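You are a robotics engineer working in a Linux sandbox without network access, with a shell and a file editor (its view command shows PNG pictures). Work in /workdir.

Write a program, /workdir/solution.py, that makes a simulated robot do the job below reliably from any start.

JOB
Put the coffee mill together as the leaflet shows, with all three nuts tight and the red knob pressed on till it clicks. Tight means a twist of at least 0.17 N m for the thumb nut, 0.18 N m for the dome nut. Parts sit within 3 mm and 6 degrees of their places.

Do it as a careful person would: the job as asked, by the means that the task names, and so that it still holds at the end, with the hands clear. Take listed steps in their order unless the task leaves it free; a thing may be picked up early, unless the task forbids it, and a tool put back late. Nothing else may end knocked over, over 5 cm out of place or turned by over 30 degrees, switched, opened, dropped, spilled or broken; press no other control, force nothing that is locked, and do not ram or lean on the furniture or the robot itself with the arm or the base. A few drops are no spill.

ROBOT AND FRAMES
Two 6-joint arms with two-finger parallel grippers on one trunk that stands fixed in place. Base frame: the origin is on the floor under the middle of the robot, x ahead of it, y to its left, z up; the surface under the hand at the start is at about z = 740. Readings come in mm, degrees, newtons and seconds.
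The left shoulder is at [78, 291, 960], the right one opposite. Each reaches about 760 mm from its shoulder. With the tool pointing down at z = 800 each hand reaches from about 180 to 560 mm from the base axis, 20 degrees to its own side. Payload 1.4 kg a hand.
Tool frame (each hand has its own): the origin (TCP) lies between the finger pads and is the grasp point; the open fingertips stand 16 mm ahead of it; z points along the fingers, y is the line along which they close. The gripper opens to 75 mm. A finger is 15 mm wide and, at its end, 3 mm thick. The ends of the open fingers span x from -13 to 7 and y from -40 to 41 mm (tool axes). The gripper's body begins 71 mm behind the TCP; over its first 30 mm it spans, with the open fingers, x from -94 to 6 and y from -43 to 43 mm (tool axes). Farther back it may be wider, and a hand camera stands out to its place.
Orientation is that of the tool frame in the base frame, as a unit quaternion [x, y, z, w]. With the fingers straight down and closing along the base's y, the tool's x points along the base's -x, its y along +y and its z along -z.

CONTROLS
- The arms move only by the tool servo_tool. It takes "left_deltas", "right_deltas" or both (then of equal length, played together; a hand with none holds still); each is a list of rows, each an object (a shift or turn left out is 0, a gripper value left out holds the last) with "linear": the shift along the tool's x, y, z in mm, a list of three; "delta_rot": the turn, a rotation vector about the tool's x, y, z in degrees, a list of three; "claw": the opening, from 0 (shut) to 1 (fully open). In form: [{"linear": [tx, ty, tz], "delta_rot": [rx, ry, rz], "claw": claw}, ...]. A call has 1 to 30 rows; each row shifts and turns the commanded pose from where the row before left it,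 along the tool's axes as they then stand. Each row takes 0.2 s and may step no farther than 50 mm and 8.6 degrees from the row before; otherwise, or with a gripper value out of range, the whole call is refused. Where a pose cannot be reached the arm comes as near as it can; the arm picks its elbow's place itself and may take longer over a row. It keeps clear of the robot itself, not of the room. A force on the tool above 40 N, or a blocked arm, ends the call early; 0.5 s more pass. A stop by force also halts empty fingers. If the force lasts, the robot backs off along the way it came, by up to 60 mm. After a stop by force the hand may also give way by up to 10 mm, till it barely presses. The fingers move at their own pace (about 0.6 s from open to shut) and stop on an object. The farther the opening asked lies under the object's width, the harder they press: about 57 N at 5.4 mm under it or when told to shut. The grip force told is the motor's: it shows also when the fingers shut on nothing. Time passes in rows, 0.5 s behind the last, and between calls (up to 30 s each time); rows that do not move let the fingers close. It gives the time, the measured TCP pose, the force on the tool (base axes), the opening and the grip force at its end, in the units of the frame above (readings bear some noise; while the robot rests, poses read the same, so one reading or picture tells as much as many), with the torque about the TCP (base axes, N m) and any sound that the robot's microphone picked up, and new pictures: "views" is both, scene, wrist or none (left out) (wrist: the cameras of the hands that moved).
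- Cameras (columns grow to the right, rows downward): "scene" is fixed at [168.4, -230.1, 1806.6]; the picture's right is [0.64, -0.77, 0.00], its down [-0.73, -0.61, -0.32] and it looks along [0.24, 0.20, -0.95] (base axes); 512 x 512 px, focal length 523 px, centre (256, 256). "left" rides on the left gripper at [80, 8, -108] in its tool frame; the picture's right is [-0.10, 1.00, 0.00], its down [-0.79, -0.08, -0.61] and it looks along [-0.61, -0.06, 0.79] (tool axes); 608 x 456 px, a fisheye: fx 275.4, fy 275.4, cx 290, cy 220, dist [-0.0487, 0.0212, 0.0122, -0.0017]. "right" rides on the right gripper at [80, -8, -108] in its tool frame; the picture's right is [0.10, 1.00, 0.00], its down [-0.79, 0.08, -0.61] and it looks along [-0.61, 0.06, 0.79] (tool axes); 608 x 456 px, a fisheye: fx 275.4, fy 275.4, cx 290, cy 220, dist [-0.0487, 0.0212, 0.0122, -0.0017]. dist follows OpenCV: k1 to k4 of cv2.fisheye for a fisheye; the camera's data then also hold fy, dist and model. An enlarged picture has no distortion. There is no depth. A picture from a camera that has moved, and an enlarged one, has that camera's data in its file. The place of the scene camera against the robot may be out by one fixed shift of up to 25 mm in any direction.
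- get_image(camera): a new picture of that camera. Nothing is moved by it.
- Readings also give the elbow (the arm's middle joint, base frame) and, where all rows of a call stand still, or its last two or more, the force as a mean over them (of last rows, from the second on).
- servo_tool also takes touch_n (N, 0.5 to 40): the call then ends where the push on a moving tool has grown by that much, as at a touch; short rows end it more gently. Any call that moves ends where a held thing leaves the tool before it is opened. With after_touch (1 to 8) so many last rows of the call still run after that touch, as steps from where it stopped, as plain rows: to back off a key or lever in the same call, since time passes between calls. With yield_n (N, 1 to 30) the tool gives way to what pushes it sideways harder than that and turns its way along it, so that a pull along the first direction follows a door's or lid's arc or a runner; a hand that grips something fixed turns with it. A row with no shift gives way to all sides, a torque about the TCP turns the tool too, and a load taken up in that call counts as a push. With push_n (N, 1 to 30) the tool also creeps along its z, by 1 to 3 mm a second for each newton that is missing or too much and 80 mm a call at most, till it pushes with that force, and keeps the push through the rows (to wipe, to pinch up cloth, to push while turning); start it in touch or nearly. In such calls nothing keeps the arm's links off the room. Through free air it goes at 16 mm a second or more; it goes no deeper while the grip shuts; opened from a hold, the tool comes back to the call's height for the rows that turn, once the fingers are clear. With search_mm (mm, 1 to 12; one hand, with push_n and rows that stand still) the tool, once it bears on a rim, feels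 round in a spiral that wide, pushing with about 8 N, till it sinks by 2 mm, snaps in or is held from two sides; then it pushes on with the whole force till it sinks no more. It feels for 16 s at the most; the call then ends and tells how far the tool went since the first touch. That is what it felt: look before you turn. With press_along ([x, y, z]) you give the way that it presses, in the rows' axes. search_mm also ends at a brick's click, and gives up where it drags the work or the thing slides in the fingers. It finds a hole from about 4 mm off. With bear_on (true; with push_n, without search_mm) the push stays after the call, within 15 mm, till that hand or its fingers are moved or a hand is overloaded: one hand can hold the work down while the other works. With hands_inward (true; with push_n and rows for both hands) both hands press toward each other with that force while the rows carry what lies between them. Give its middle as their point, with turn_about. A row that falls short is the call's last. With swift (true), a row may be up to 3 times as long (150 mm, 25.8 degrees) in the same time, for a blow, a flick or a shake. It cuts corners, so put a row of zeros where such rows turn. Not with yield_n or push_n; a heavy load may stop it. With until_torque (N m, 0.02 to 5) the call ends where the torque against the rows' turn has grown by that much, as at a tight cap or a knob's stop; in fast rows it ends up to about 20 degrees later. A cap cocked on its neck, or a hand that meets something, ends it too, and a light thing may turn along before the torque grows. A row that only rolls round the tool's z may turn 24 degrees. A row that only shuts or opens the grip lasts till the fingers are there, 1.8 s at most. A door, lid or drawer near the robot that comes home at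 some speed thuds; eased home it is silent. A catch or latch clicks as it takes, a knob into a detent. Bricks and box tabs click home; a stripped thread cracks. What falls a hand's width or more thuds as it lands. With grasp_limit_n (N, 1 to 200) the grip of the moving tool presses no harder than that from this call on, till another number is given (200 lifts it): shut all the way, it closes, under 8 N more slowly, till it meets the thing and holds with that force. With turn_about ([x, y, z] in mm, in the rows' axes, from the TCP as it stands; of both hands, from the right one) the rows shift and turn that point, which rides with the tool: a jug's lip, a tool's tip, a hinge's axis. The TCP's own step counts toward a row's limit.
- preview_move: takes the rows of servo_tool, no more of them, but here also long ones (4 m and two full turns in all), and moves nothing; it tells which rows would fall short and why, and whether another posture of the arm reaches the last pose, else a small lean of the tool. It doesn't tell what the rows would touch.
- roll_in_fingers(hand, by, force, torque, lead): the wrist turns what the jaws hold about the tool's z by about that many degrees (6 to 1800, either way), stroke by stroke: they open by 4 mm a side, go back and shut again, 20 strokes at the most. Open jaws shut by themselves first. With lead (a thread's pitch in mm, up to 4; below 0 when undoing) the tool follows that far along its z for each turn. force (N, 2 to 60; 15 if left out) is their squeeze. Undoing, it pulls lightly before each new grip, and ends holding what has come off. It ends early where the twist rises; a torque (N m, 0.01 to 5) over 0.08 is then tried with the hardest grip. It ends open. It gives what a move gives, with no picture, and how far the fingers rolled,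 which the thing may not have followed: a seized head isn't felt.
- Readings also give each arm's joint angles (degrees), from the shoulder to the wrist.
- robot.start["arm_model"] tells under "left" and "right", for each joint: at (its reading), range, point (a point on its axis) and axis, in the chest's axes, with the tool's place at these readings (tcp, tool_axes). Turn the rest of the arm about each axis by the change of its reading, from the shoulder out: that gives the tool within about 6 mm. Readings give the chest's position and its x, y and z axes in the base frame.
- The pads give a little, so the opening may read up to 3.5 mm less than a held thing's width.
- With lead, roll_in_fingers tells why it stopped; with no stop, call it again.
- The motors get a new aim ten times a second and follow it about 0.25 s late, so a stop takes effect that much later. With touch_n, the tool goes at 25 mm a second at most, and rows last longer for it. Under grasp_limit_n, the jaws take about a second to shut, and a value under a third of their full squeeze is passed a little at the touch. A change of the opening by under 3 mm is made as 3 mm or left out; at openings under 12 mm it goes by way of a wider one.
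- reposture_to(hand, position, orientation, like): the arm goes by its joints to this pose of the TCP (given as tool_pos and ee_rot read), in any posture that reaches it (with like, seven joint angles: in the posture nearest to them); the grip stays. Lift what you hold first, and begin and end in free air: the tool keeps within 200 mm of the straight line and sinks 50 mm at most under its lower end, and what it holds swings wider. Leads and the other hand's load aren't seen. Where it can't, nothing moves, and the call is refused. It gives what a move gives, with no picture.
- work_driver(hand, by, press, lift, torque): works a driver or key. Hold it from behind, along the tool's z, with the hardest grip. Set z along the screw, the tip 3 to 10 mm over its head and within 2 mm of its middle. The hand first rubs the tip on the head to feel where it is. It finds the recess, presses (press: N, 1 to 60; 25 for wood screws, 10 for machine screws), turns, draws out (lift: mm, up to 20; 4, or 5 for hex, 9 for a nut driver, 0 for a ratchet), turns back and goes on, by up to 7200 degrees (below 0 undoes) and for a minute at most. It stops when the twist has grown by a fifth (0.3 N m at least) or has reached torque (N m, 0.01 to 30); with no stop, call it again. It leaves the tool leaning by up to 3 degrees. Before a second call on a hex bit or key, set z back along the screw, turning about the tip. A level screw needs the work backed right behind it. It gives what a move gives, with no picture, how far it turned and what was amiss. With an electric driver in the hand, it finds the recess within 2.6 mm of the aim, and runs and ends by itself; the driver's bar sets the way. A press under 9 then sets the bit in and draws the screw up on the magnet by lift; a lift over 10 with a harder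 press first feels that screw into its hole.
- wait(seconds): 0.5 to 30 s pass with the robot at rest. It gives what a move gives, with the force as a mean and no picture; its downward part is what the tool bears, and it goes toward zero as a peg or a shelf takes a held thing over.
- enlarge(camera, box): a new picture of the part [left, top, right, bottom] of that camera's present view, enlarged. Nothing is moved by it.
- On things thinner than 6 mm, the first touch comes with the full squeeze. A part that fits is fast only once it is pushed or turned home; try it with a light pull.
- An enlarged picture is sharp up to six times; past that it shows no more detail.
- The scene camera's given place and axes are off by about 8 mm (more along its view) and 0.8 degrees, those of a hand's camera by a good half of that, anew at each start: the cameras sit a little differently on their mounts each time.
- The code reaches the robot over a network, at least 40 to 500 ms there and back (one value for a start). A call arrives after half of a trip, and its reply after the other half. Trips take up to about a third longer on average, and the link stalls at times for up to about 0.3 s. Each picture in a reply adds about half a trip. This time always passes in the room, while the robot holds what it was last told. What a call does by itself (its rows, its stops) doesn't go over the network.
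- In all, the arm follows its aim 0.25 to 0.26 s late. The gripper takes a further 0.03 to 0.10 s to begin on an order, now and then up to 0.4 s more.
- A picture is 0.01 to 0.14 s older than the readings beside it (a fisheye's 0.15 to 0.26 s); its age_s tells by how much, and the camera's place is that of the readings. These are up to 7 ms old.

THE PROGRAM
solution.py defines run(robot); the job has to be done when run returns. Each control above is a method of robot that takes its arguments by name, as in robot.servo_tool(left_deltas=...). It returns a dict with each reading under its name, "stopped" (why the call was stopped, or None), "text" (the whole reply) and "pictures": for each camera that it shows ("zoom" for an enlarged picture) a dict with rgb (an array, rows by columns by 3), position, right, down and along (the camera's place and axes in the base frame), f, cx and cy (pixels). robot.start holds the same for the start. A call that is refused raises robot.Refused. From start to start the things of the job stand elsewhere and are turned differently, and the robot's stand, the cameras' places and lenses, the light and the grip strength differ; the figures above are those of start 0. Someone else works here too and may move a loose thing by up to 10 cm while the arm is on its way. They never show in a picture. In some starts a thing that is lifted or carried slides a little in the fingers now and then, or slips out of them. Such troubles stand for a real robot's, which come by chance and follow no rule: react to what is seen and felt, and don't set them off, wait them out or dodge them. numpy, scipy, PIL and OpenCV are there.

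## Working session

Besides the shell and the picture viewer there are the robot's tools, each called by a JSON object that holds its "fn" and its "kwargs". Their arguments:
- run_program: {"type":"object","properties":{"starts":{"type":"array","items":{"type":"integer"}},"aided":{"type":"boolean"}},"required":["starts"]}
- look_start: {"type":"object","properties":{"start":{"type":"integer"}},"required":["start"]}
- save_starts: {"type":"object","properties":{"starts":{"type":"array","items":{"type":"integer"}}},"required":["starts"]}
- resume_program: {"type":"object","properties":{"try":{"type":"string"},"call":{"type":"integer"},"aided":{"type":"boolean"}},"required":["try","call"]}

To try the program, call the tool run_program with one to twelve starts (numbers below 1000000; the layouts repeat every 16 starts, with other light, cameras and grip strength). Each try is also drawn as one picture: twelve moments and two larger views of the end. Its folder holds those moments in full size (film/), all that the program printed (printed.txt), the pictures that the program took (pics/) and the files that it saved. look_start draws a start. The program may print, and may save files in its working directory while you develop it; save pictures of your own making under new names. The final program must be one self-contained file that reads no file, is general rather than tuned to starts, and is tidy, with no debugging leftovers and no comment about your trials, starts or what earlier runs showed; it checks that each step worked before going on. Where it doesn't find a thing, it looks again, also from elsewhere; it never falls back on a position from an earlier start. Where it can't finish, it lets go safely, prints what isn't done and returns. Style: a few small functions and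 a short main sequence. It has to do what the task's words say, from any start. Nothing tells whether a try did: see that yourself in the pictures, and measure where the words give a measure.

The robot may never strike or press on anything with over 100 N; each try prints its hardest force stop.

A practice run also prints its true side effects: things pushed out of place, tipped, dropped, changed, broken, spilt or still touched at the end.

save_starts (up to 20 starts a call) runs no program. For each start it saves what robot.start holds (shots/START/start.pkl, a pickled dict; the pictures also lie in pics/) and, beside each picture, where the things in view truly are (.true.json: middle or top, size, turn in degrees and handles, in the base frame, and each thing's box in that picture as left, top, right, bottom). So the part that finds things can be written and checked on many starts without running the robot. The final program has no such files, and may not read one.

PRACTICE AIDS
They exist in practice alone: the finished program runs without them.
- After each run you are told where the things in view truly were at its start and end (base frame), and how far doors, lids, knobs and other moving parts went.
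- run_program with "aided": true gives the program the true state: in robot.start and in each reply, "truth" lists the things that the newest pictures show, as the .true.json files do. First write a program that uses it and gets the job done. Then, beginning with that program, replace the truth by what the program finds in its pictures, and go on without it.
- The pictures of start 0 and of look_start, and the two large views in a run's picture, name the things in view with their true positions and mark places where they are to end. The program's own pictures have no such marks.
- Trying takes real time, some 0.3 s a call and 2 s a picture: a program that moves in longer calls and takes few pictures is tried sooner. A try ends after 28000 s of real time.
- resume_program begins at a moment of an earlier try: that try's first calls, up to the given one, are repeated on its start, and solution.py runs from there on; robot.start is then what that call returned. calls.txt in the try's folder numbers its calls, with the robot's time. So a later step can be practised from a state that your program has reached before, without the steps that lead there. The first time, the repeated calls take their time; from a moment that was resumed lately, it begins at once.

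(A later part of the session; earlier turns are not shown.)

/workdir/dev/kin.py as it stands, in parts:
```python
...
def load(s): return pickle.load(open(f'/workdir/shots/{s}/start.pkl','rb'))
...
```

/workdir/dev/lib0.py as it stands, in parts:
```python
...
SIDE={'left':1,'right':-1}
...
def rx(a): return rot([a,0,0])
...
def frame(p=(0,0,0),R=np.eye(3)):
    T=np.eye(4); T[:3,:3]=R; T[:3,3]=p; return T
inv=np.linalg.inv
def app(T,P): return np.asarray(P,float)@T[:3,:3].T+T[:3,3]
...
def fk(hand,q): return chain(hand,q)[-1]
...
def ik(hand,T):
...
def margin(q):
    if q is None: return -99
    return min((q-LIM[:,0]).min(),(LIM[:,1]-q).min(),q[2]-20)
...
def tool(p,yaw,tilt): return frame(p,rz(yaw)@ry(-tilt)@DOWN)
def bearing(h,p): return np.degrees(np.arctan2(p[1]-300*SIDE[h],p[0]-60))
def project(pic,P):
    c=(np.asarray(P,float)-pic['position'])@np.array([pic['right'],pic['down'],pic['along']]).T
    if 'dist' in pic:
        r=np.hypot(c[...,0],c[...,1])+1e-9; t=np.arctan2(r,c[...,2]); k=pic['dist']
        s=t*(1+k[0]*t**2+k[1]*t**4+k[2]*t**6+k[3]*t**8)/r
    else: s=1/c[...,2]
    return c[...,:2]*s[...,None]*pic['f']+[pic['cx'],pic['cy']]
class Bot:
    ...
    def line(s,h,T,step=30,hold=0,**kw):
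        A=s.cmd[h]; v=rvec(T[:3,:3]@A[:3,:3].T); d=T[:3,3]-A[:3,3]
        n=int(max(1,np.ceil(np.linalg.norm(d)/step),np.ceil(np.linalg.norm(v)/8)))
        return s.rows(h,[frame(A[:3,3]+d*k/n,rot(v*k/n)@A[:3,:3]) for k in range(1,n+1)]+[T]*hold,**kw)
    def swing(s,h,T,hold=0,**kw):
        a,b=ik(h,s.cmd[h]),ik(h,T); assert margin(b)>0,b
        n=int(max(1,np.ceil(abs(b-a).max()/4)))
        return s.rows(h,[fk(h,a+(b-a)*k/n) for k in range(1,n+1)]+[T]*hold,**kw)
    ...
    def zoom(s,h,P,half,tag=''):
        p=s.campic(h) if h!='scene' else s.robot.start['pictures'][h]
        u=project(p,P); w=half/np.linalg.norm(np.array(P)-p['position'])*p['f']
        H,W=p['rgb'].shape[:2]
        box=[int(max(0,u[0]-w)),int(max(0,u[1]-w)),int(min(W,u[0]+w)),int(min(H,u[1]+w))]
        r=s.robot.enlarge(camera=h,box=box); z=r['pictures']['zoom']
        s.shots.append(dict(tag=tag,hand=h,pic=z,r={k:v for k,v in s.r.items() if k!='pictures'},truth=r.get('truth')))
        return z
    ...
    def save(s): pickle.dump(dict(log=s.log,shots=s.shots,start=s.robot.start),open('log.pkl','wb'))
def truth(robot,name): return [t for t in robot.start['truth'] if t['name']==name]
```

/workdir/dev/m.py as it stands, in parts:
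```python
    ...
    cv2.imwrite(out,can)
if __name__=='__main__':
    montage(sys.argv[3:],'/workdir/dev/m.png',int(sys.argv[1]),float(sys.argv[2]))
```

View /workdir/dev/m.png

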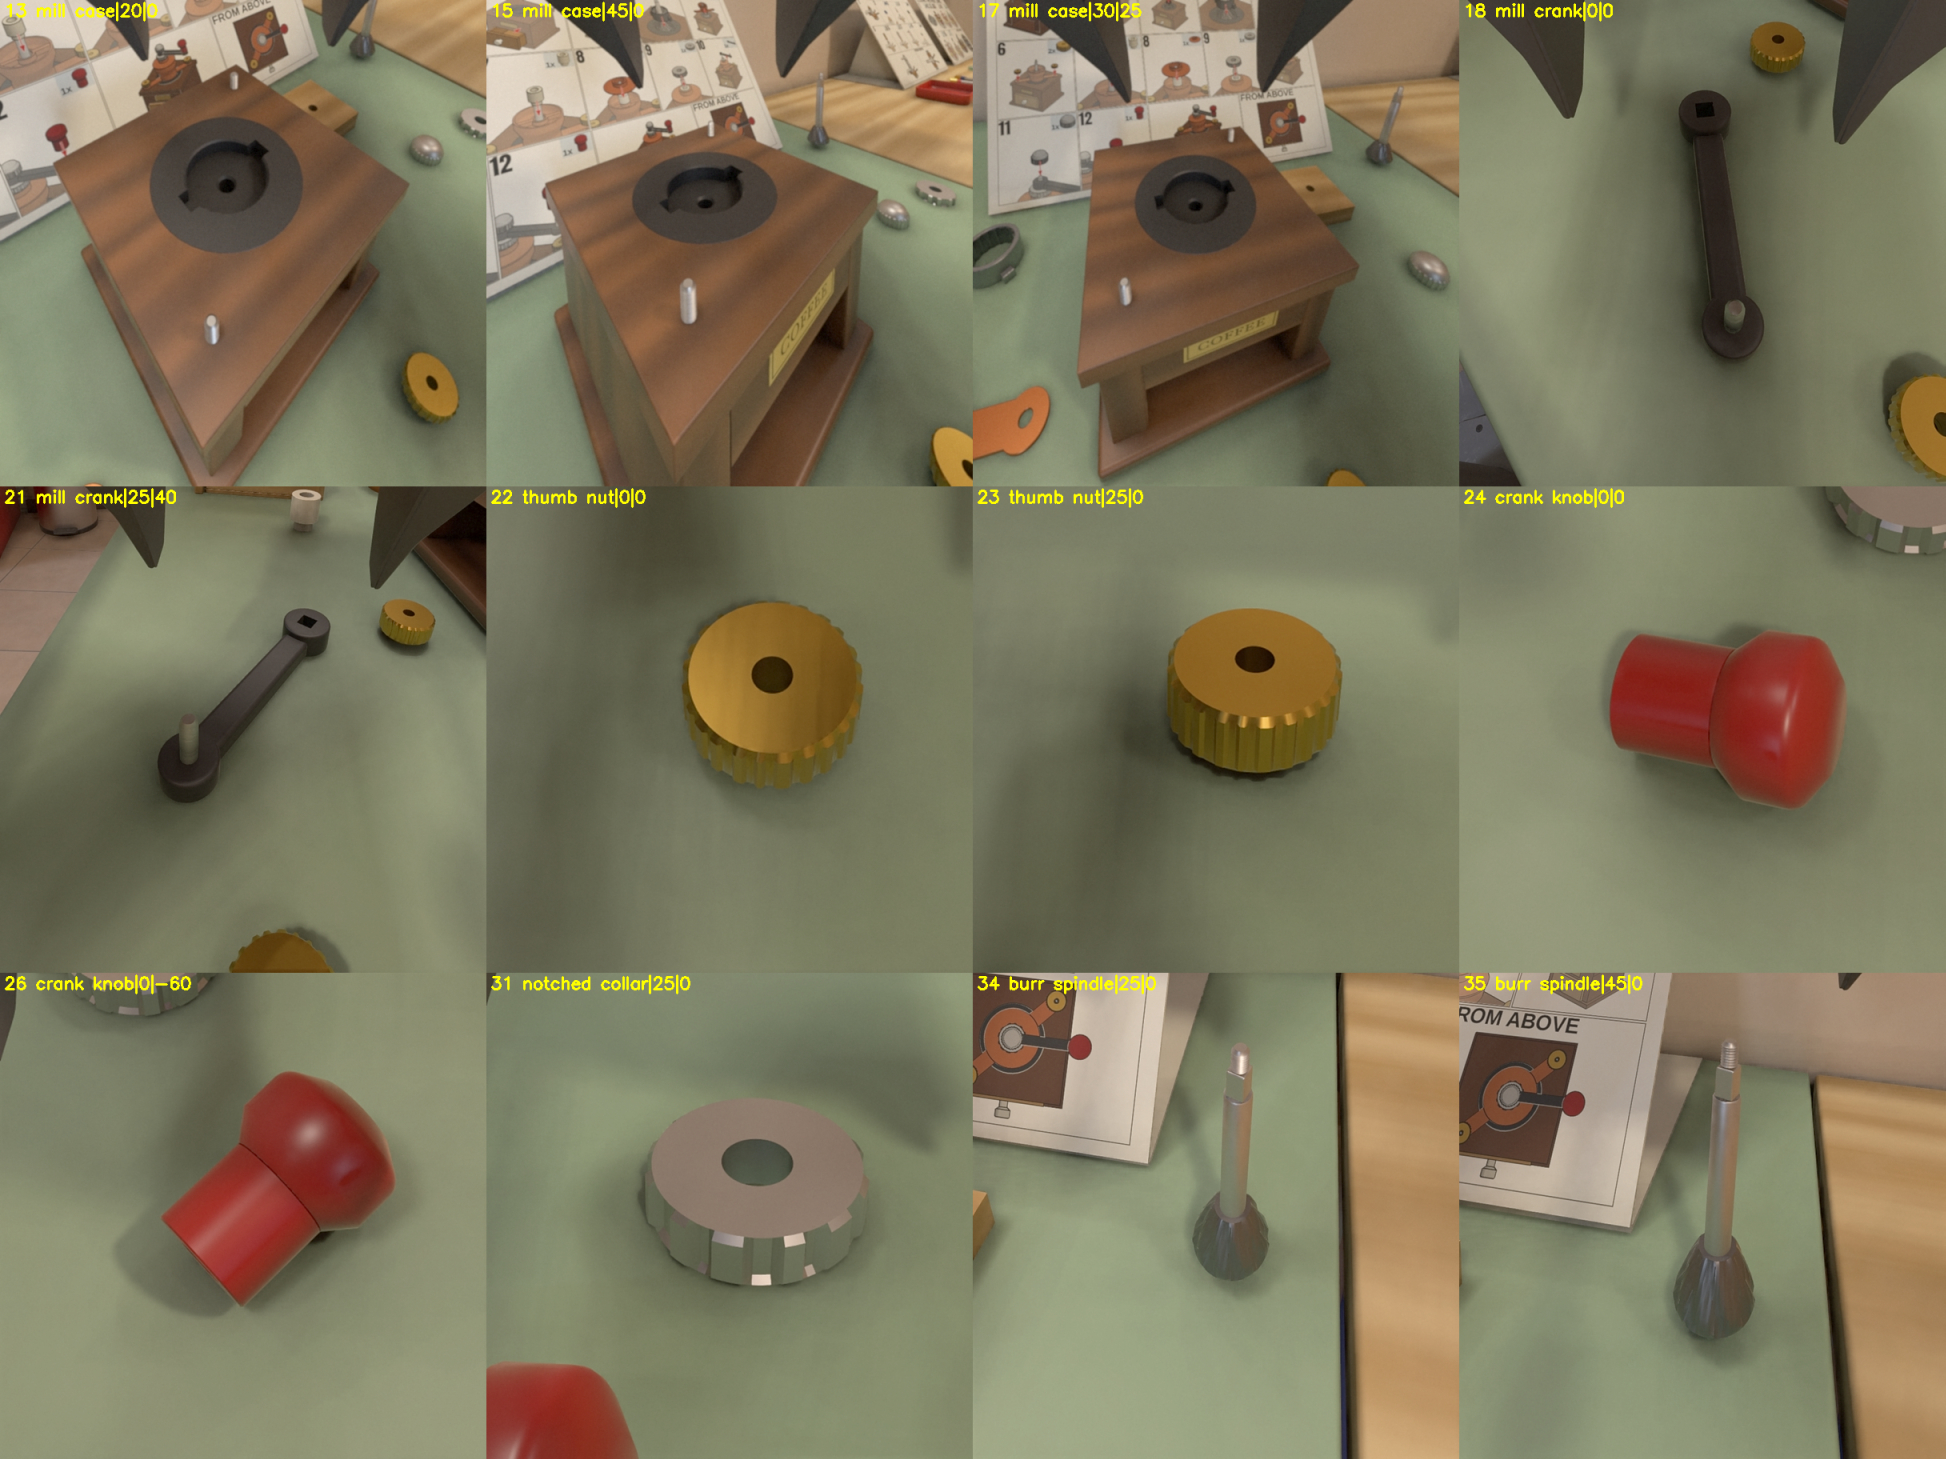

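```bash
cd /workdir; cat > solution.py <<'EOF'
import sys; sys.path.insert(0,'/workdir/dev')
from lib0 import *
def run(robot):
    b=Bot(robot)
    for h in SIDE:
        b.swing(h,fk(h,[60*SIDE[h]*(1 if robot.start['pictures']['scene']['position'][2]>1600 else -0.0),-20,100,80,0,0]))
    r=robot.get_image(camera='scene')
    for t in r['truth']:
        if t['name'] in('dark bar','seal stand','coffee mill leaflet'): continue
        c=np.array(t['centre']); p=robot.start['pictures']['scene']; u=project(p,c)
        if not(10<u[0]<500 and 10<u[1]<500): continue
        b.zoom('scene',c,max(65,max(t['size'])*0.7),t['name']); b.shots[-1]['t']=t
    b.save()
EOF
```

```text
(no output)
```

{"fn": "run_program", "kwargs": {"starts": [12,2,9], "aided": true}}

```text
start 12: the program ran to its end; ended at 9 s after 17 calls; force stops 0; side effects: none; picture: runs/005_start12/film.png
truly, at the start (base frame, mm): mill case middle [494.0, -24.0, 796.0], turned 101.0 degrees; grounds drawer middle [365.0, 191.0, 763.0], turned -84.0 degrees; burr spindle middle [270.0, -146.0, 797.0], turned 61.0 degrees; ring burr middle [320.0, -23.0, 751.0], turned -126.0 degrees; copper hopper middle [516.0, 192.0, 763.0], turned -91.0 degrees; bearing bush middle [538.0, -283.0, 754.0], turned -39.0 degrees; hopper lid middle [652.0, 253.0, 747.0], turned 31.0 degrees; notched collar middle [328.0, -298.0, 744.0], turned -168.0 degrees; mill crank middle [413.0, -358.0, 753.0], turned -125.0 degrees; thumb nut middle [378.0, -189.0, 747.0], turned 154.0 degrees; thumb nut middle [513.0, -238.0, 747.0], turned 99.0 degrees; dome nut middle [248.0, -79.0, 749.0], turned -143.0 degrees; crank knob middle [456.0, -264.0, 753.0], turned -173.0 degrees; spindle rest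 middle [535.0, -178.0, 750.0], turned 90.0 degrees; dark bar middle [252.0, 435.0, 748.0], turned -90.0 degrees; dark bar middle [302.0, 435.0, 748.0], turned -90.0 degrees
truly, at the end (base frame, mm): mill case middle [494.0, -24.0, 796.0], turned 101.0 degrees; grounds drawer middle [365.0, 191.0, 763.0], turned -84.0 degrees; burr spindle middle [270.0, -146.0, 797.0], turned 61.0 degrees; ring burr middle [320.0, -23.0, 751.0], turned -126.0 degrees; copper hopper middle [516.0, 192.0, 763.0], turned -91.0 degrees; bearing bush middle [538.0, -283.0, 754.0], turned -39.0 degrees; hopper lid middle [652.0, 253.0, 747.0], turned 31.0 degrees; notched collar middle [328.0, -298.0, 744.0], turned -168.0 degrees; mill crank middle [413.0, -358.0, 753.0], turned -125.0 degrees; thumb nut middle [378.0, -189.0, 747.0], turned 154.0 degrees; thumb nut middle [513.0, -238.0, 747.0], turned 99.0 degrees; dome nut middle [248.0, -79.0, 749.0], turned -143.0 degrees; crank knob middle [456.0, -264.0, 753.0], turned -173.0 degrees; dark bar middle [252.0, 435.0, 748.0], turned -90.0 degrees; dark bar middle [302.0, 435.0, 748.0], turned -90.0 degrees; linen tray middle [485.0, 430.0, 763.0], turned -90.0 degrees

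start 2: the program ran to its end; ended at 14 s after 16 calls; force stops 0; side effects: none; picture: runs/005_start2/film.png
truly, at the start (base frame, mm): mill case middle [454.0, 24.0, 796.0], turned -83.0 degrees; grounds drawer middle [259.0, 181.0, 763.0], turned -85.0 degrees; burr spindle middle [220.0, -63.0, 797.0], turned -16.0 degrees; ring burr middle [489.0, 172.0, 751.0], turned 156.0 degrees; copper hopper middle [398.0, 248.0, 763.0], turned -92.0 degrees; bearing bush middle [269.0, -99.0, 754.0], turned -97.0 degrees; hopper lid middle [488.0, 255.0, 747.0], turned -88.0 degrees; notched collar middle [279.0, -246.0, 744.0], turned -56.0 degrees; mill crank middle [319.0, -8.0, 753.0], turned 81.0 degrees; thumb nut middle [381.0, -122.0, 747.0], turned 22.0 degrees; thumb nut middle [342.0, -221.0, 747.0], turned -153.0 degrees; dome nut middle [229.0, -168.0, 749.0], turned 111.0 degrees; crank knob middle [522.0, -268.0, 753.0], turned 50.0 degrees; spindle rest middle [485.0, -128.0, 750.0], turned 90.0 degrees; coffee mill leaflet middle [651.0, 76.0, 873.0], turned -91.0 degrees; dark bar middle [252.0, 485.0, 748.0], turned -90.0 degrees
truly, at the end (base frame, mm): mill case middle [454.0, 24.0, 796.0], turned -83.0 degrees; grounds drawer middle [259.0, 181.0, 763.0], turned -85.0 degrees; burr spindle middle [220.0, -63.0, 797.0], turned -16.0 degrees; ring burr middle [489.0, 172.0, 751.0], turned 156.0 degrees; copper hopper middle [398.0, 248.0, 763.0], turned -92.0 degrees; bearing bush middle [269.0, -99.0, 754.0], turned -97.0 degrees; hopper lid middle [488.0, 255.0, 747.0], turned -88.0 degrees; notched collar middle [279.0, -246.0, 744.0], turned -56.0 degrees; mill crank middle [319.0, -8.0, 753.0], turned 81.0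 degrees; thumb nut middle [381.0, -122.0, 747.0], turned 22.0 degrees; thumb nut middle [342.0, -221.0, 747.0], turned -153.0 degrees; dome nut middle [229.0, -168.0, 749.0], turned 111.0 degrees; crank knob middle [522.0, -268.0, 753.0], turned 50.0 degrees; dark bar middle [252.0, 485.0, 748.0], turned -90.0 degrees; dark bar middle [202.0, 485.0, 748.0], turned -90.0 degrees; linen tray middle [435.0, 480.0, 763.0], turned -90.0 degrees

start 9: the program ran to its end; ended at 11 s after 16 calls; force stops 0; side effects: none; picture: runs/005_start9/film.png
truly, at the start (base frame, mm): mill case middle [489.0, 29.0, 796.0], turned -104.0 degrees; grounds drawer middle [319.0, 175.0, 763.0], turned -92.0 degrees; burr spindle middle [338.0, 75.0, 797.0], turned -40.0 degrees; ring burr middle [547.0, 176.0, 751.0], turned 2.0 degrees; copper hopper middle [445.0, 225.0, 763.0], turned -83.0 degrees; bearing bush middle [470.0, -230.0, 754.0], turned 179.0 degrees; hopper lid middle [633.0, 294.0, 747.0], turned -158.0 degrees; notched collar middle [336.0, 9.0, 744.0], turned -45.0 degrees; mill crank middle [364.0, -139.0, 753.0], turned -100.0 degrees; thumb nut middle [453.0, -107.0, 747.0], turned 1.0 degrees; thumb nut middle [513.0, -225.0, 747.0], turned -153.0 degrees; dome nut middle [606.0, -234.0, 749.0], turned 48.0 degrees; crank knob middle [285.0, -115.0, 753.0], turned -136.0 degrees; dark bar middle [302.0, 485.0, 748.0], turned -90.0 degrees; dark bar middle [252.0, 485.0, 748.0], turned -90.0 degrees; seal stand middle [379.0, -760.0, 749.0], turned 90.0 degrees
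truly, at the end (base frame, mm): mill case middle [489.0, 29.0, 796.0], turned -104.0 degrees; grounds drawer middle [319.0, 175.0, 763.0], turned -92.0 degrees; burr spindle middle [338.0, 75.0, 797.0], turned -40.0 degrees; ring burr middle [547.0, 176.0, 751.0], turned 2.0 degrees; copper hopper middle [445.0, 225.0, 763.0], turned -83.0 degrees; bearing bush middle [470.0, -230.0, 754.0], turned 179.0 degrees; hopper lid middle [633.0, 294.0, 747.0], turned -158.0 degrees; notched collar middle [336.0, 9.0, 744.0], turned -45.0 degrees; mill crank middle [364.0, -139.0, 753.0], turned -100.0 degrees; thumb nut middle [453.0, -107.0, 747.0], turned 1.0 degrees; thumb nut middle [513.0, -225.0, 747.0], turned -153.0 degrees; dome nut middle [606.0, -234.0, 749.0], turned 48.0 degrees; crank knob middle [285.0, -115.0, 753.0], turned -136.0 degrees; dark bar middle [252.0, 485.0, 748.0], turned -90.0 degrees; dark bar middle [302.0, 485.0, 748.0], turned -90.0 degrees; blue mailer right inner wall middle [359.0, 673.0, 741.0], turned to -0.0 degrees (shut 90.0, open 0.0)
truly, parts that move: blue mailer right inner wall turns from 90 (shut) to 0 (open) degrees: -0 at the start, -0 to -0 on the way, -0 at the end
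```

```bash
cd /workdir/dev; cat > side.py <<'EOF'
from lib0 import *
import sys
def rect(s,o,ex,ey,xr,yr,k):
    X,Y=np.meshgrid(np.arange(xr[0],xr[1],1/k),np.arange(yr[1],yr[0],-1/k))
    u=project(s['pic'],o+X[...,None]*ex+Y[...,None]*ey).astype(np.float32)
    im=cv2.remap(s['pic']['rgb'][:,:,::-1],u[...,0]-.5,u[...,1]-.5,cv2.INTER_CUBIC)
    im=(255*(im/255.)**0.65).astype(np.uint8); g=im.copy(); st=5 if k>=6 else 10
    for x in range(int(np.ceil(xr[0]/st)*st),int(xr[1]),st):
        c=int((x-xr[0])*k); cv2.line(g,(c,0),(c,9999),(255,255,0),1)
        if x%(2*st)==0: cv2.putText(im,str(x),(c+1,10),0,0.35,(255,255,255),1)
    for y in range(int(np.ceil(yr[0]/st)*st),int(yr[1]),st):
        c=int((yr[1]-y)*k); cv2.line(g,(0,c),(9999,c),(255,255,0),1)
        if y%(2*st)==0: cv2.putText(im,str(y),(1,c-1),0,0.35,(255,255,255),1)
    return cv2.addWeighted(im,0.8,g,0.2,0)
def side(L,name,xr,yr,k,off=(0,0)):
    s=[s for s in L['shots'] if s['tag']==name][0]; c=np.array(s['t']['centre']); c[2]=740
    d=c-s['pic']['position']; el=np.degrees(np.arctan2(-d[2],np.hypot(*d[:2]))); d[2]=0; d/=np.linalg.norm(d); ex=np.array([d[1],-d[0],0])
    print(name,'elev',round(el,1),'view az',np.degrees(np.arctan2(d[1],d[0])).round(),s['t']['yaw'])
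    return rect(s,c+ex*off[0]+[0,0,off[1]],ex,np.array([0,0,1.]),xr,yr,k)
if __name__=='__main__':
    A=pickle.load(open('../runs/005_start12/log.pkl','rb')); B=pickle.load(open('../runs/005_start2/log.pkl','rb'))
    sp=side(A,'burr spindle',(-30,30),(-15,125),9)
    ims=[side(A,n,(-30,30),(-15,40),7.6) for n in('ring burr','bearing bush','notched collar','thumb nut','dome nut','crank knob')]
    g=np.vstack([np.hstack(ims[:3]),np.hstack(ims[3:])])
    h=np.hstack([side(B,'copper hopper',(-50,50),(-20,70),6),side(B,'hopper lid',(-50,50),(-20,70),6)])
    can=np.zeros((1400,1920,3),np.uint8); can[:sp.shape[0],:sp.shape[1]]=sp; can[:g.shape[0],545:545+g.shape[1]]=g; can[850:850+h.shape[0],545:545+h.shape[1]]=h
    cv2.imwrite('m.png',can)
EOF
python3 side.py
```

```text
burr spindle elev 27.3 view az 60.0 61.0
ring burr elev 23.5 view az 61.0 -126.0
bearing bush elev 25.0 view az 38.0 -39.0
notched collar elev 30.5 view az 48.0 -168.0
thumb nut elev 26.4 view az 51.0 154.0
dome nut elev 25.8 view az 64.0 -143.0
crank knob elev 26.5 view az 43.0 -173.0
copper hopper elev 29.5 view az -53.0 -92.0
hopper lid elev 27.6 view az -46.0 -88.0
```

View /workdir/dev/m.png

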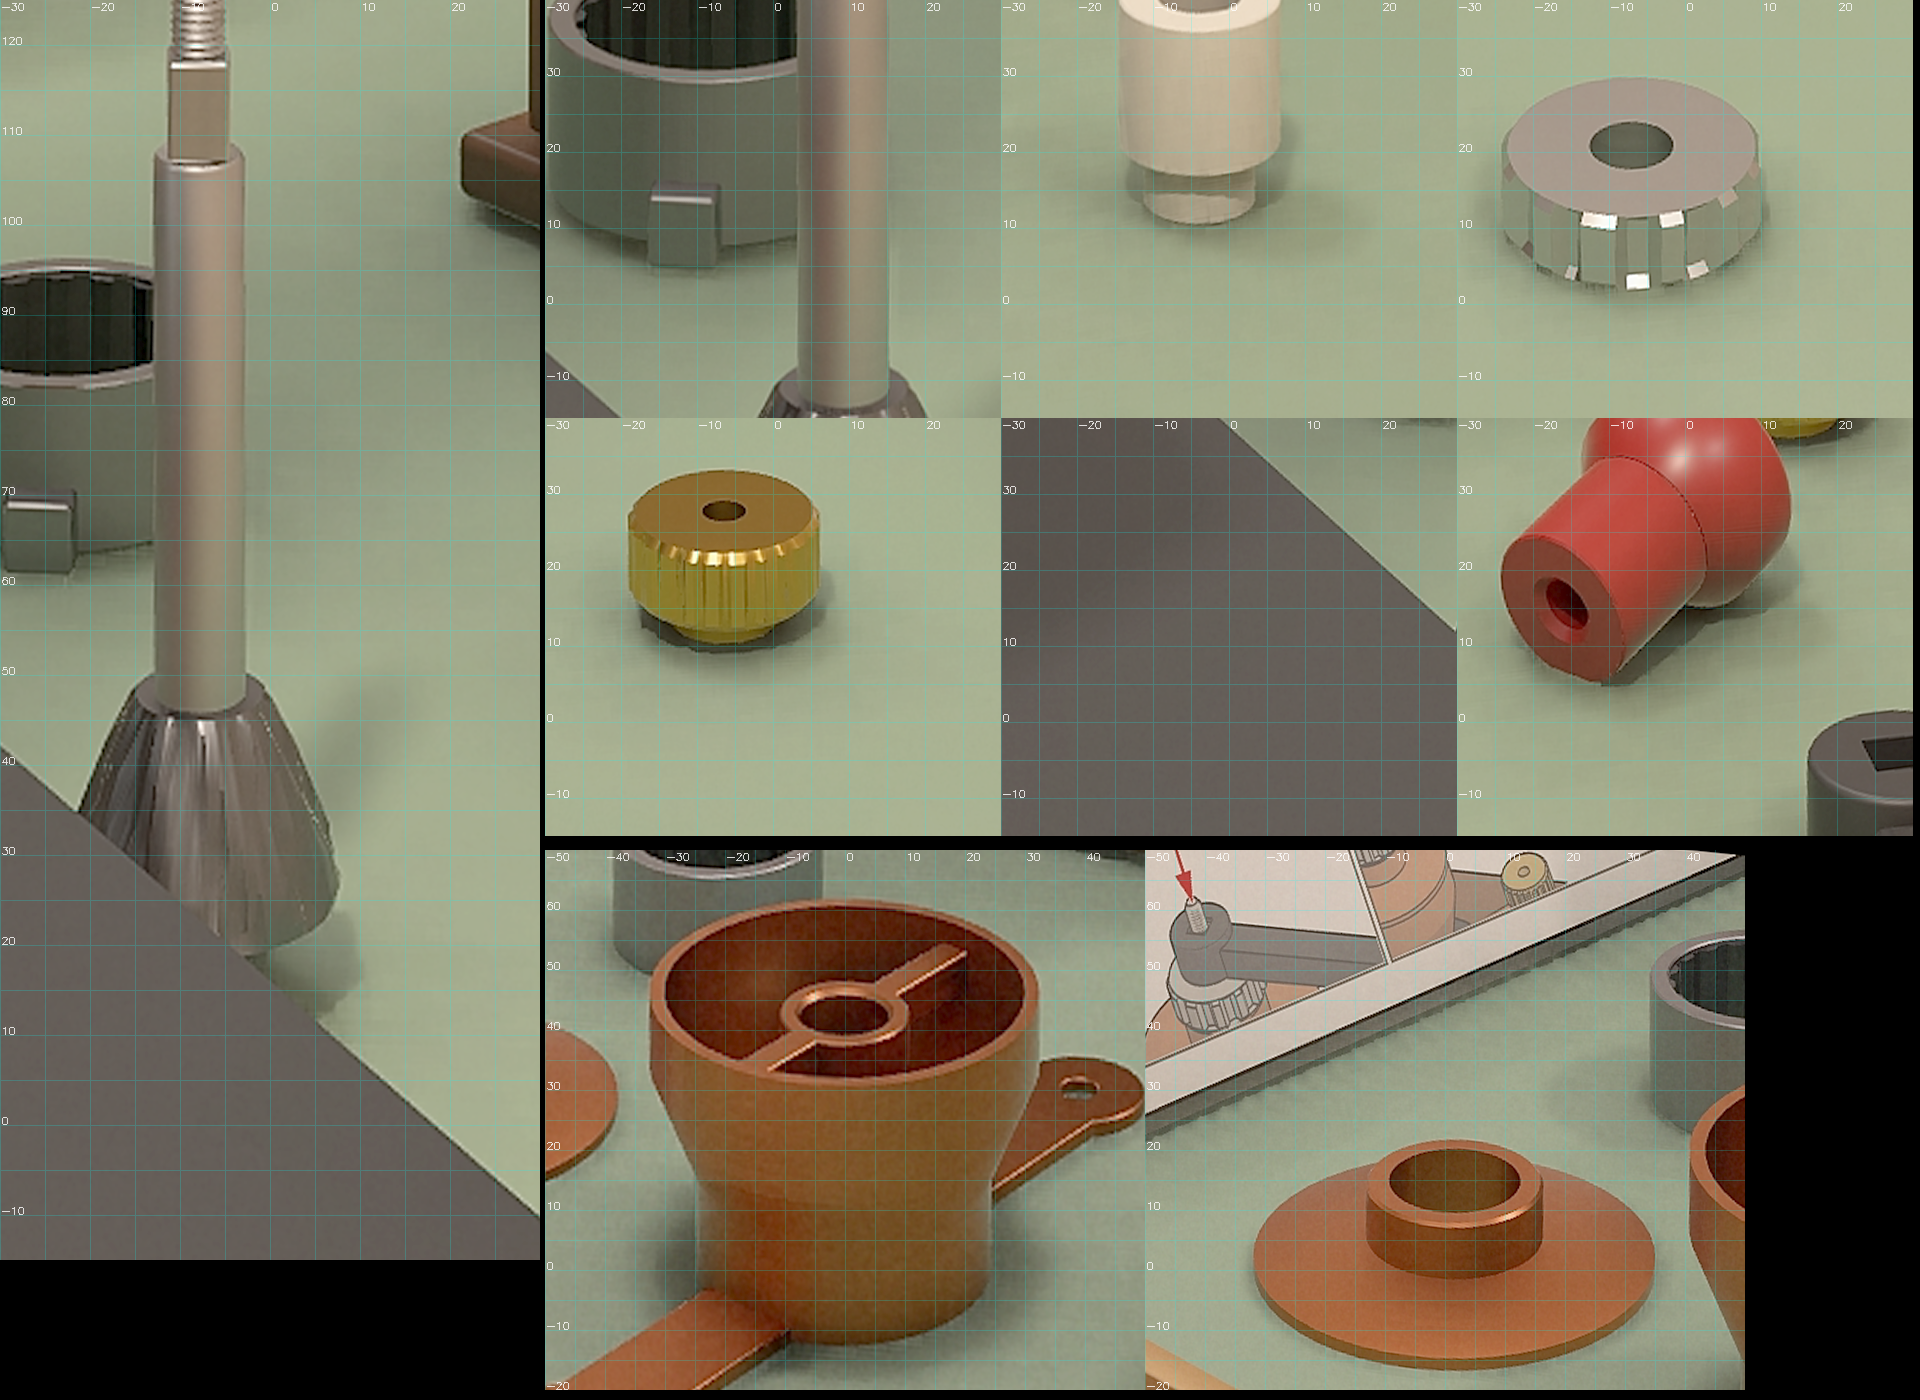

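```bash
cd /workdir/dev; cat > t.py <<'EOF'
from side import *
A=pickle.load(open('../runs/005_start12/log.pkl','rb')); B=pickle.load(open('../runs/005_start2/log.pkl','rb')); C=pickle.load(open('../runs/005_start9/log.pkl','rb'))
def plane(L,name,o,ex,ey,xr,yr,k,off=(0,0,0)):
    s=[s for s in L['shots'] if s['tag']==name][0]; c=np.array(s['t']['centre']); c[2]=740; R=rz(s['t']['yaw'])
    return rect(s,c+R@np.array(o,float)+off,R@np.array(ex,float),R@np.array(ey,float),xr,yr,k)
can=np.zeros((1420,1900,3),np.uint8)
def put(im,x,y): can[y:y+im.shape[0],x:x+im.shape[1]]=im
put(plane(C,'mill case',[0,0,112],[1,0,0],[0,1,0],(-85,85),(-85,85),4),0,0)
put(plane(C,'grounds drawer',[0,0,40],[1,0,0],[0,1,0],(-65,65),(-85,85),4),685,0)
put(plane(B,'mill case',[-62,0,0],[0,-1,0],[0,0,1],(-85,85),(-15,135),4),1210,0)
put(plane(C,'mill crank',[0,0,10],[1,0,0],[0,1,0],(-62,62),(-22,22),6),0,690)
put(plane(C,'copper hopper',[0,0,3],[1,0,0],[0,1,0],(-92,92),(-25,25),4),0,965)
put(plane(B,'mill crank',[0,0,0],[1,0,0],[0,0,1],(-62,62),(-8,32),6),0,1170)
put(side(A,'burr spindle',(-12,12),(70,120),12,(-8,14)),760,690)
put(side(A,'crank knob',(-25,25),(-10,40),7,(-8,12)),1060,1060)
put(side(C,'dome nut',(-25,25),(-15,35),7),1060,690)
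s=[s for s in pickle.load(open('../runs/004_start0/log.pkl','rb'))['shots'] if s['tag'].startswith('dome')]
put(cv2.resize(s[1]['pic']['rgb'][::-1,::-1,::-1],(400,400)),1450,620)
put(plane(C,'ring burr',[0,0,22],[1,0,0],[0,1,0],(-35,35),(-30,30),6),1450,1040)
cv2.imwrite('m.png',can)
EOF
python3 t.py
```

```text
burr spindle elev 27.3 view az 60.0 61.0
crank knob elev 26.5 view az 43.0 -173.0
dome nut elev 66.2 view az -11.0 48.0
```

View /workdir/dev/m.png

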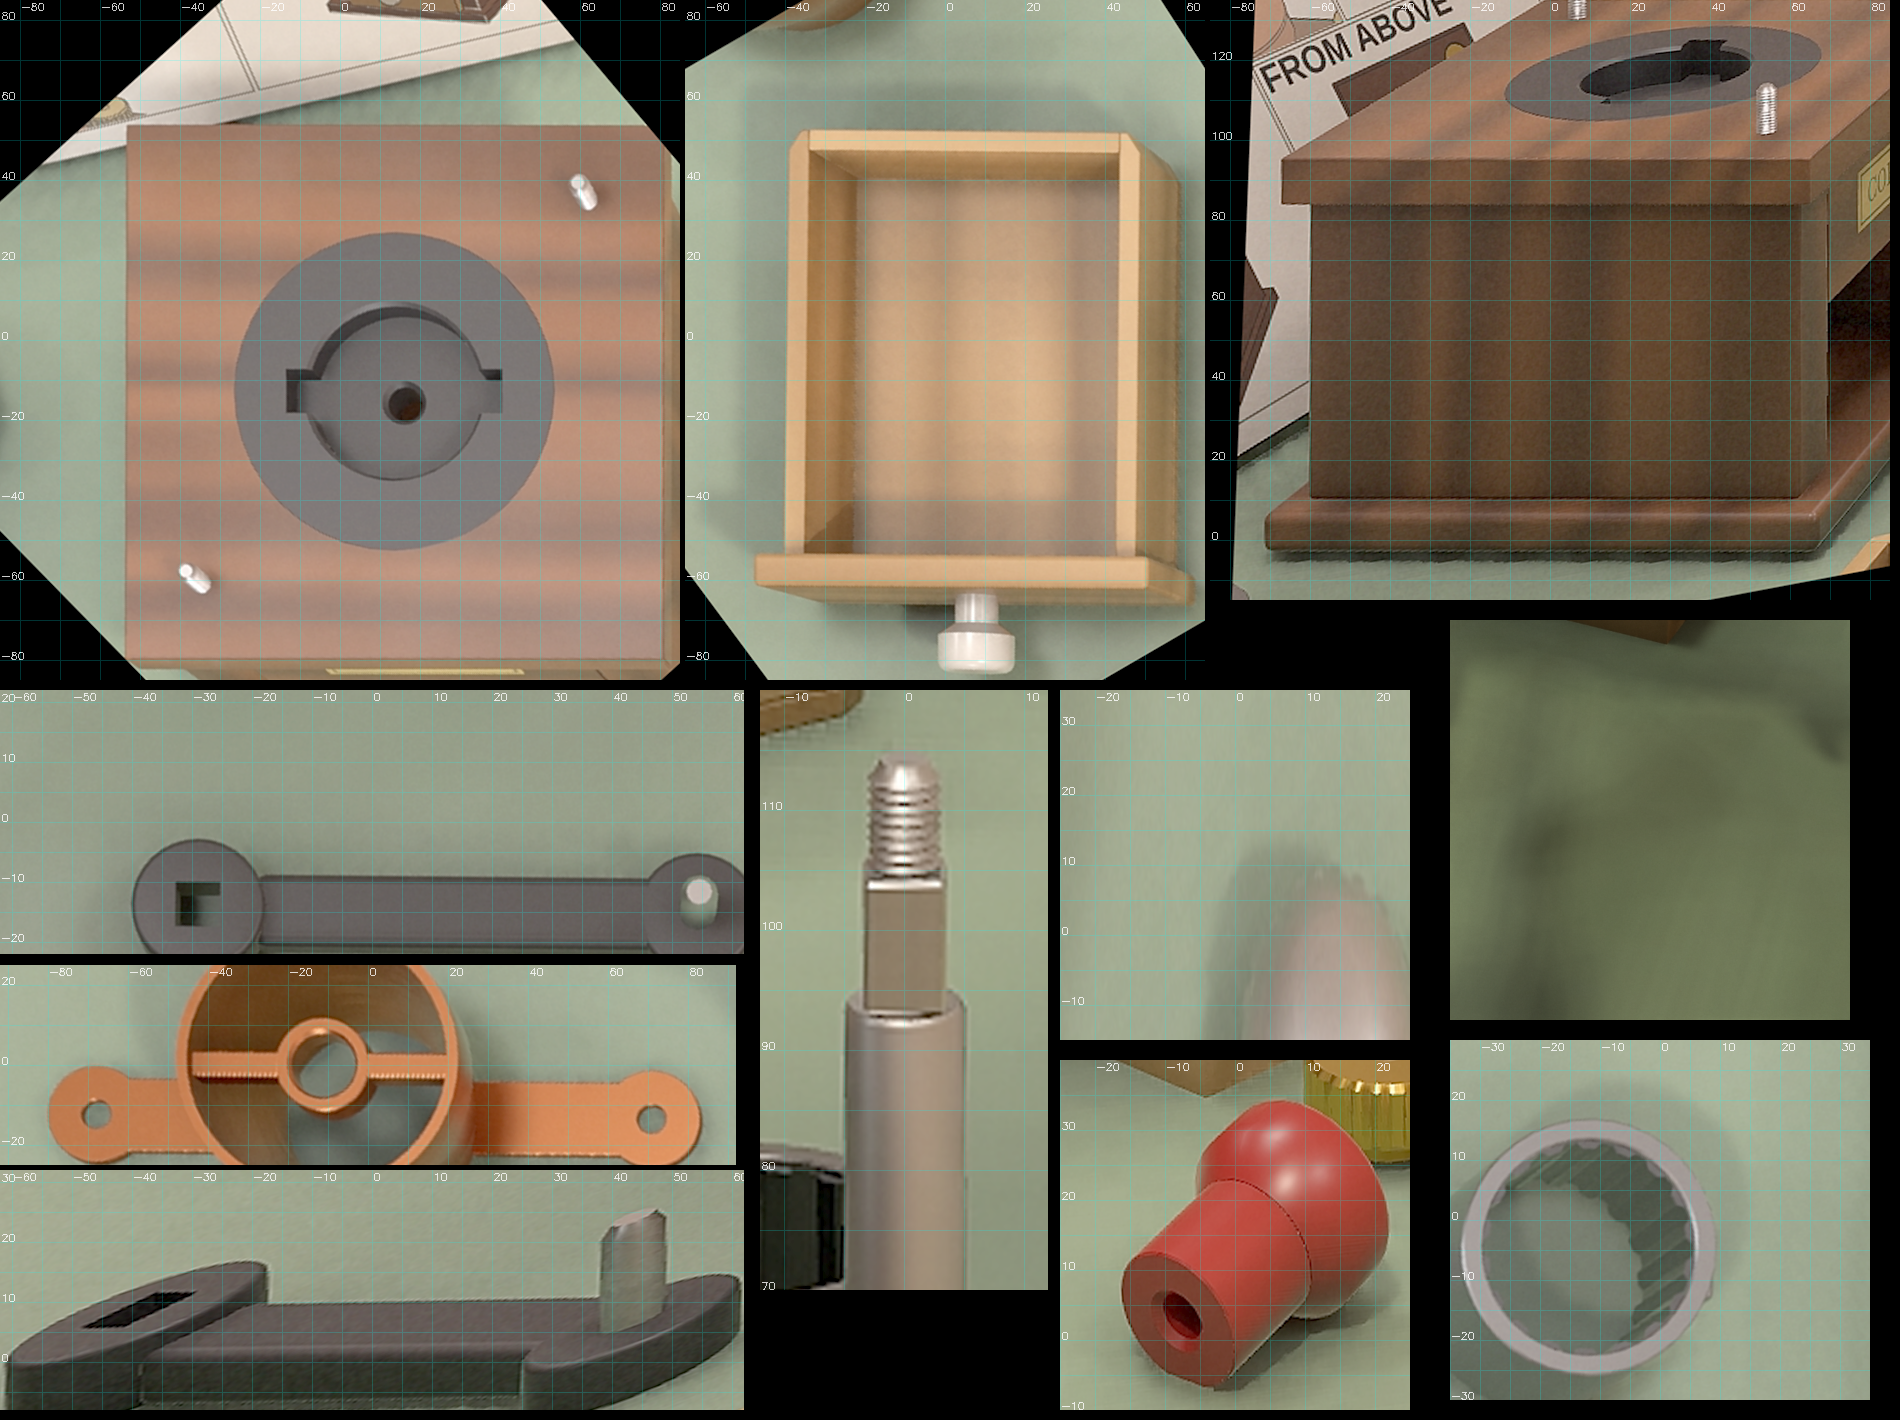

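```bash
cd /workdir
cat > solution.py <<'EOF'
import sys; sys.path.insert(0,'/workdir/dev')
from lib0 import *
def run(robot):
    b=Bot(robot); rng=np.random.default_rng(1)
    c=np.array(truth(robot,'mill case')[0]['centre'])
    park=lambda h: fk(h,[0,-20,100,80,0,0])
    for h in SIDE: b.swing(h,park(h))
    for h in SIDE:
        n=0
        while n<22:
            p=c+[rng.uniform(-220,20),SIDE[h]*rng.uniform(-60,220),rng.uniform(150,290)]
            T=tool(p,bearing(h,p)+rng.uniform(-80,80),rng.uniform(-10,50))@frame(R=rx(rng.uniform(-20,20)))
            if margin(ik(h,T))<4 or p[0]<230 or app(T,[100,0,-108])[2]<940: continue
            d=app(inv(T),c)-[80,0,-108]; d/=np.linalg.norm(d)
            a=np.degrees(np.arctan2(-d[0],d[2]))
            if not(-12<a<18) or abs(d[1])>0.35: continue
            b.swing(h,T,hold=4); b.zoom(h,c,125,'case'); n+=1
        b.swing(h,park(h))
    b.save()
EOF
```

```text
(no output)
```

{"fn": "run_program", "kwargs": {"starts": [0,1,8], "aided": true}}

```text
start 0: the program ran to its end; ended at 201 s after 95 calls; force stops 0; side effects: none; picture: runs/006_start0/film.png
truly, at the start (base frame, mm): mill case middle [481.0, 15.0, 796.0], turned -86.0 degrees; grounds drawer middle [298.0, 193.0, 763.0], turned -95.0 degrees; burr spindle middle [571.0, -260.0, 797.0], turned 163.0 degrees; ring burr middle [537.0, 178.0, 751.0], turned 45.0 degrees; copper hopper middle [438.0, 191.0, 763.0], turned -91.0 degrees; bearing bush middle [335.0, 89.0, 754.0], turned 27.0 degrees; hopper lid middle [579.0, 283.0, 747.0], turned -160.0 degrees; notched collar middle [433.0, -254.0, 744.0], turned 5.0 degrees; mill crank middle [297.0, -73.0, 753.0], turned -125.0 degrees; thumb nut middle [298.0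, -164.0, 747.0], turned -45.0 degrees; thumb nut middle [371.0, -33.0, 747.0], turned 15.0 degrees; dome nut middle [448.0, -181.0, 749.0], turned -124.0 degrees; crank knob middle [369.0, -235.0, 753.0], turned 91.0 degrees; seal stand middle [379.0, -760.0, 749.0], turned 90.0 degrees; dark bar middle [302.0, 485.0, 748.0], turned -90.0 degrees; dark bar middle [252.0, 485.0, 748.0], turned -90.0 degrees
truly, at the end (base frame, mm): mill case middle [481.0, 15.0, 796.0], turned -86.0 degrees; grounds drawer middle [298.0, 193.0, 763.0], turned -95.0 degrees; burr spindle middle [571.0, -260.0, 797.0], turned 163.0 degrees; ring burr middle [537.0, 178.0, 751.0], turned 45.0 degrees; copper hopper middle [438.0, 191.0, 763.0], turned -91.0 degrees; bearing bush middle [335.0, 89.0, 754.0], turned 27.0 degrees; hopper lid middle [579.0, 283.0, 747.0], turned -160.0 degrees; notched collar middle [433.0, -254.0, 744.0], turned 5.0 degrees; mill crank middle [297.0, -73.0, 753.0], turned -125.0 degrees; thumb nut middle [298.0, -164.0, 747.0], turned -45.0 degrees; thumb nut middle [371.0, -33.0, 747.0], turned 15.0 degrees; dome nut middle [448.0, -181.0, 749.0], turned -124.0 degrees; crank knob middle [369.0, -235.0, 753.0], turned 91.0 degrees; dark bar middle [252.0, 485.0, 748.0], turned -90.0 degrees; dark bar middle [302.0, 485.0, 748.0], turned -90.0 degrees; linen tray middle [485.0, 480.0, 763.0], turned -90.0 degrees

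start 1: the program ran to its end; ended at 236 s after 94 calls; force stops 0; side effects: none; picture: runs/006_start1/film.png
truly, at the start (base frame, mm): mill case middle [319.0, 115.0, 796.0], turned -81.0 degrees; grounds drawer middle [330.0, 313.0, 763.0], turned -96.0 degrees; burr spindle middle [548.0, 118.0, 797.0], turned 72.0 degrees; ring burr middle [544.0, 227.0, 751.0], turned -1.0 degrees; copper hopper middle [464.0, 206.0, 763.0], turned -92.0 degrees; bearing bush middle [454.0, -114.0, 754.0], turned 99.0 degrees; hopper lid middle [583.0, 348.0, 747.0], turned -89.0 degrees; notched collar middle [546.0, -205.0, 744.0], turned 73.0 degrees; mill crank middle [320.0, -211.0, 753.0], turned -143.0 degrees; thumb nut middle [476.0, 11.0, 747.0], turned -40.0 degrees; thumb nut middle [397.0, -158.0, 747.0], turned -83.0 degrees; dome nut middle [357.0, -80.0, 749.0], turned -8.0 degrees; crank knob middle [484.0, -215.0, 753.0], turned 119.0 degrees; spindle rest middle [535.0, -78.0, 750.0], turned 90.0 degrees; dark bar middle [302.0, 535.0, 748.0], turned -90.0 degrees; dark bar middle [252.0, 535.0, 748.0], turned -90.0 degrees
truly, at the end (base frame, mm): mill case middle [319.0, 115.0, 796.0], turned -81.0 degrees; grounds drawer middle [330.0, 313.0, 763.0], turned -96.0 degrees; burr spindle middle [548.0, 118.0, 797.0], turned 72.0 degrees; ring burr middle [544.0, 227.0, 751.0], turned -1.0 degrees; copper hopper middle [464.0, 206.0, 763.0], turned -92.0 degrees; bearing bush middle [454.0, -114.0, 754.0], turned 99.0 degrees; hopper lid middle [583.0, 348.0, 747.0], turned -89.0 degrees; notched collar middle [546.0, -205.0, 744.0], turned 73.0 degrees; mill crank middle [320.0, -211.0, 753.0], turned -143.0 degrees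; thumb nut middle [476.0, 11.0, 747.0], turned -40.0 degrees; thumb nut middle [397.0, -158.0, 747.0], turned -83.0 degrees; dome nut middle [357.0, -80.0, 749.0], turned -8.0 degrees; crank knob middle [484.0, -215.0, 753.0], turned 119.0 degrees; dark bar middle [252.0, 535.0, 748.0], turned -90.0 degrees; dark bar middle [302.0, 535.0, 748.0], turned -90.0 degrees

start 8: the program ran to its end; ended at 200 s after 95 calls; force stops 0; side effects: none; picture: runs/006_start8/film.png
truly, at the start (base frame, mm): mill case middle [410.0, -67.0, 796.0], turned -178.0 degrees; grounds drawer middle [270.0, 101.0, 763.0], turned 170.0 degrees; burr spindle middle [502.0, -331.0, 797.0], turned -7.0 degrees; ring burr middle [487.0, 92.0, 751.0], turned -74.0 degrees; copper hopper middle [408.0, 123.0, 763.0], turned -89.0 degrees; bearing bush middle [357.0, -183.0, 754.0], turned 55.0 degrees; hopper lid middle [576.0, 189.0, 747.0], turned 10.0 degrees; notched collar middle [623.0, -340.0, 744.0], turned -58.0 degrees; mill crank middle [257.0, -294.0, 753.0], turned -78.0 degrees; thumb nut middle [375.0, -328.0, 747.0], turned -21.0 degrees; thumb nut middle [273.0, -33.0, 747.0], turned 17.0 degrees; dome nut middle [318.0, -332.0, 749.0], turned 69.0 degrees; crank knob middle [263.0, -195.0, 753.0], turned -69.0 degrees; dark bar middle [252.0, 385.0, 748.0], turned -90.0 degrees; dark bar middle [202.0, 385.0, 748.0], turned -90.0 degrees; spindle rest middle [485.0, -228.0, 750.0], turned 90.0 degrees
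truly, at the end (base frame, mm): mill case middle [410.0, -67.0, 796.0], turned -178.0 degrees; grounds drawer middle [270.0, 101.0, 763.0], turned 170.0 degrees; burr spindle middle [502.0, -331.0, 797.0], turned -7.0 degrees; ring burr middle [487.0, 92.0, 751.0], turned -74.0 degrees; copper hopper middle [408.0, 123.0, 763.0], turned -89.0 degrees; bearing bush middle [357.0, -183.0, 754.0], turned 55.0 degrees; hopper lid middle [576.0, 189.0, 747.0], turned 10.0 degrees; notched collar middle [623.0, -340.0, 744.0], turned -58.0 degrees; mill crank middle [257.0, -294.0, 753.0], turned -78.0 degrees; thumb nut middle [375.0, -328.0, 747.0], turned -21.0 degrees; thumb nut middle [273.0, -33.0, 747.0], turned 17.0 degrees; dome nut middle [318.0, -332.0, 749.0], turned 69.0 degrees; crank knob middle [263.0, -195.0, 753.0], turned -69.0 degrees; dark bar middle [252.0, 385.0, 748.0], turned -90.0 degrees; dark bar middle [202.0, 385.0, 748.0], turned -90.0 degrees; linen tray middle [435.0, 380.0, 763.0], turned -90.0 degrees
```

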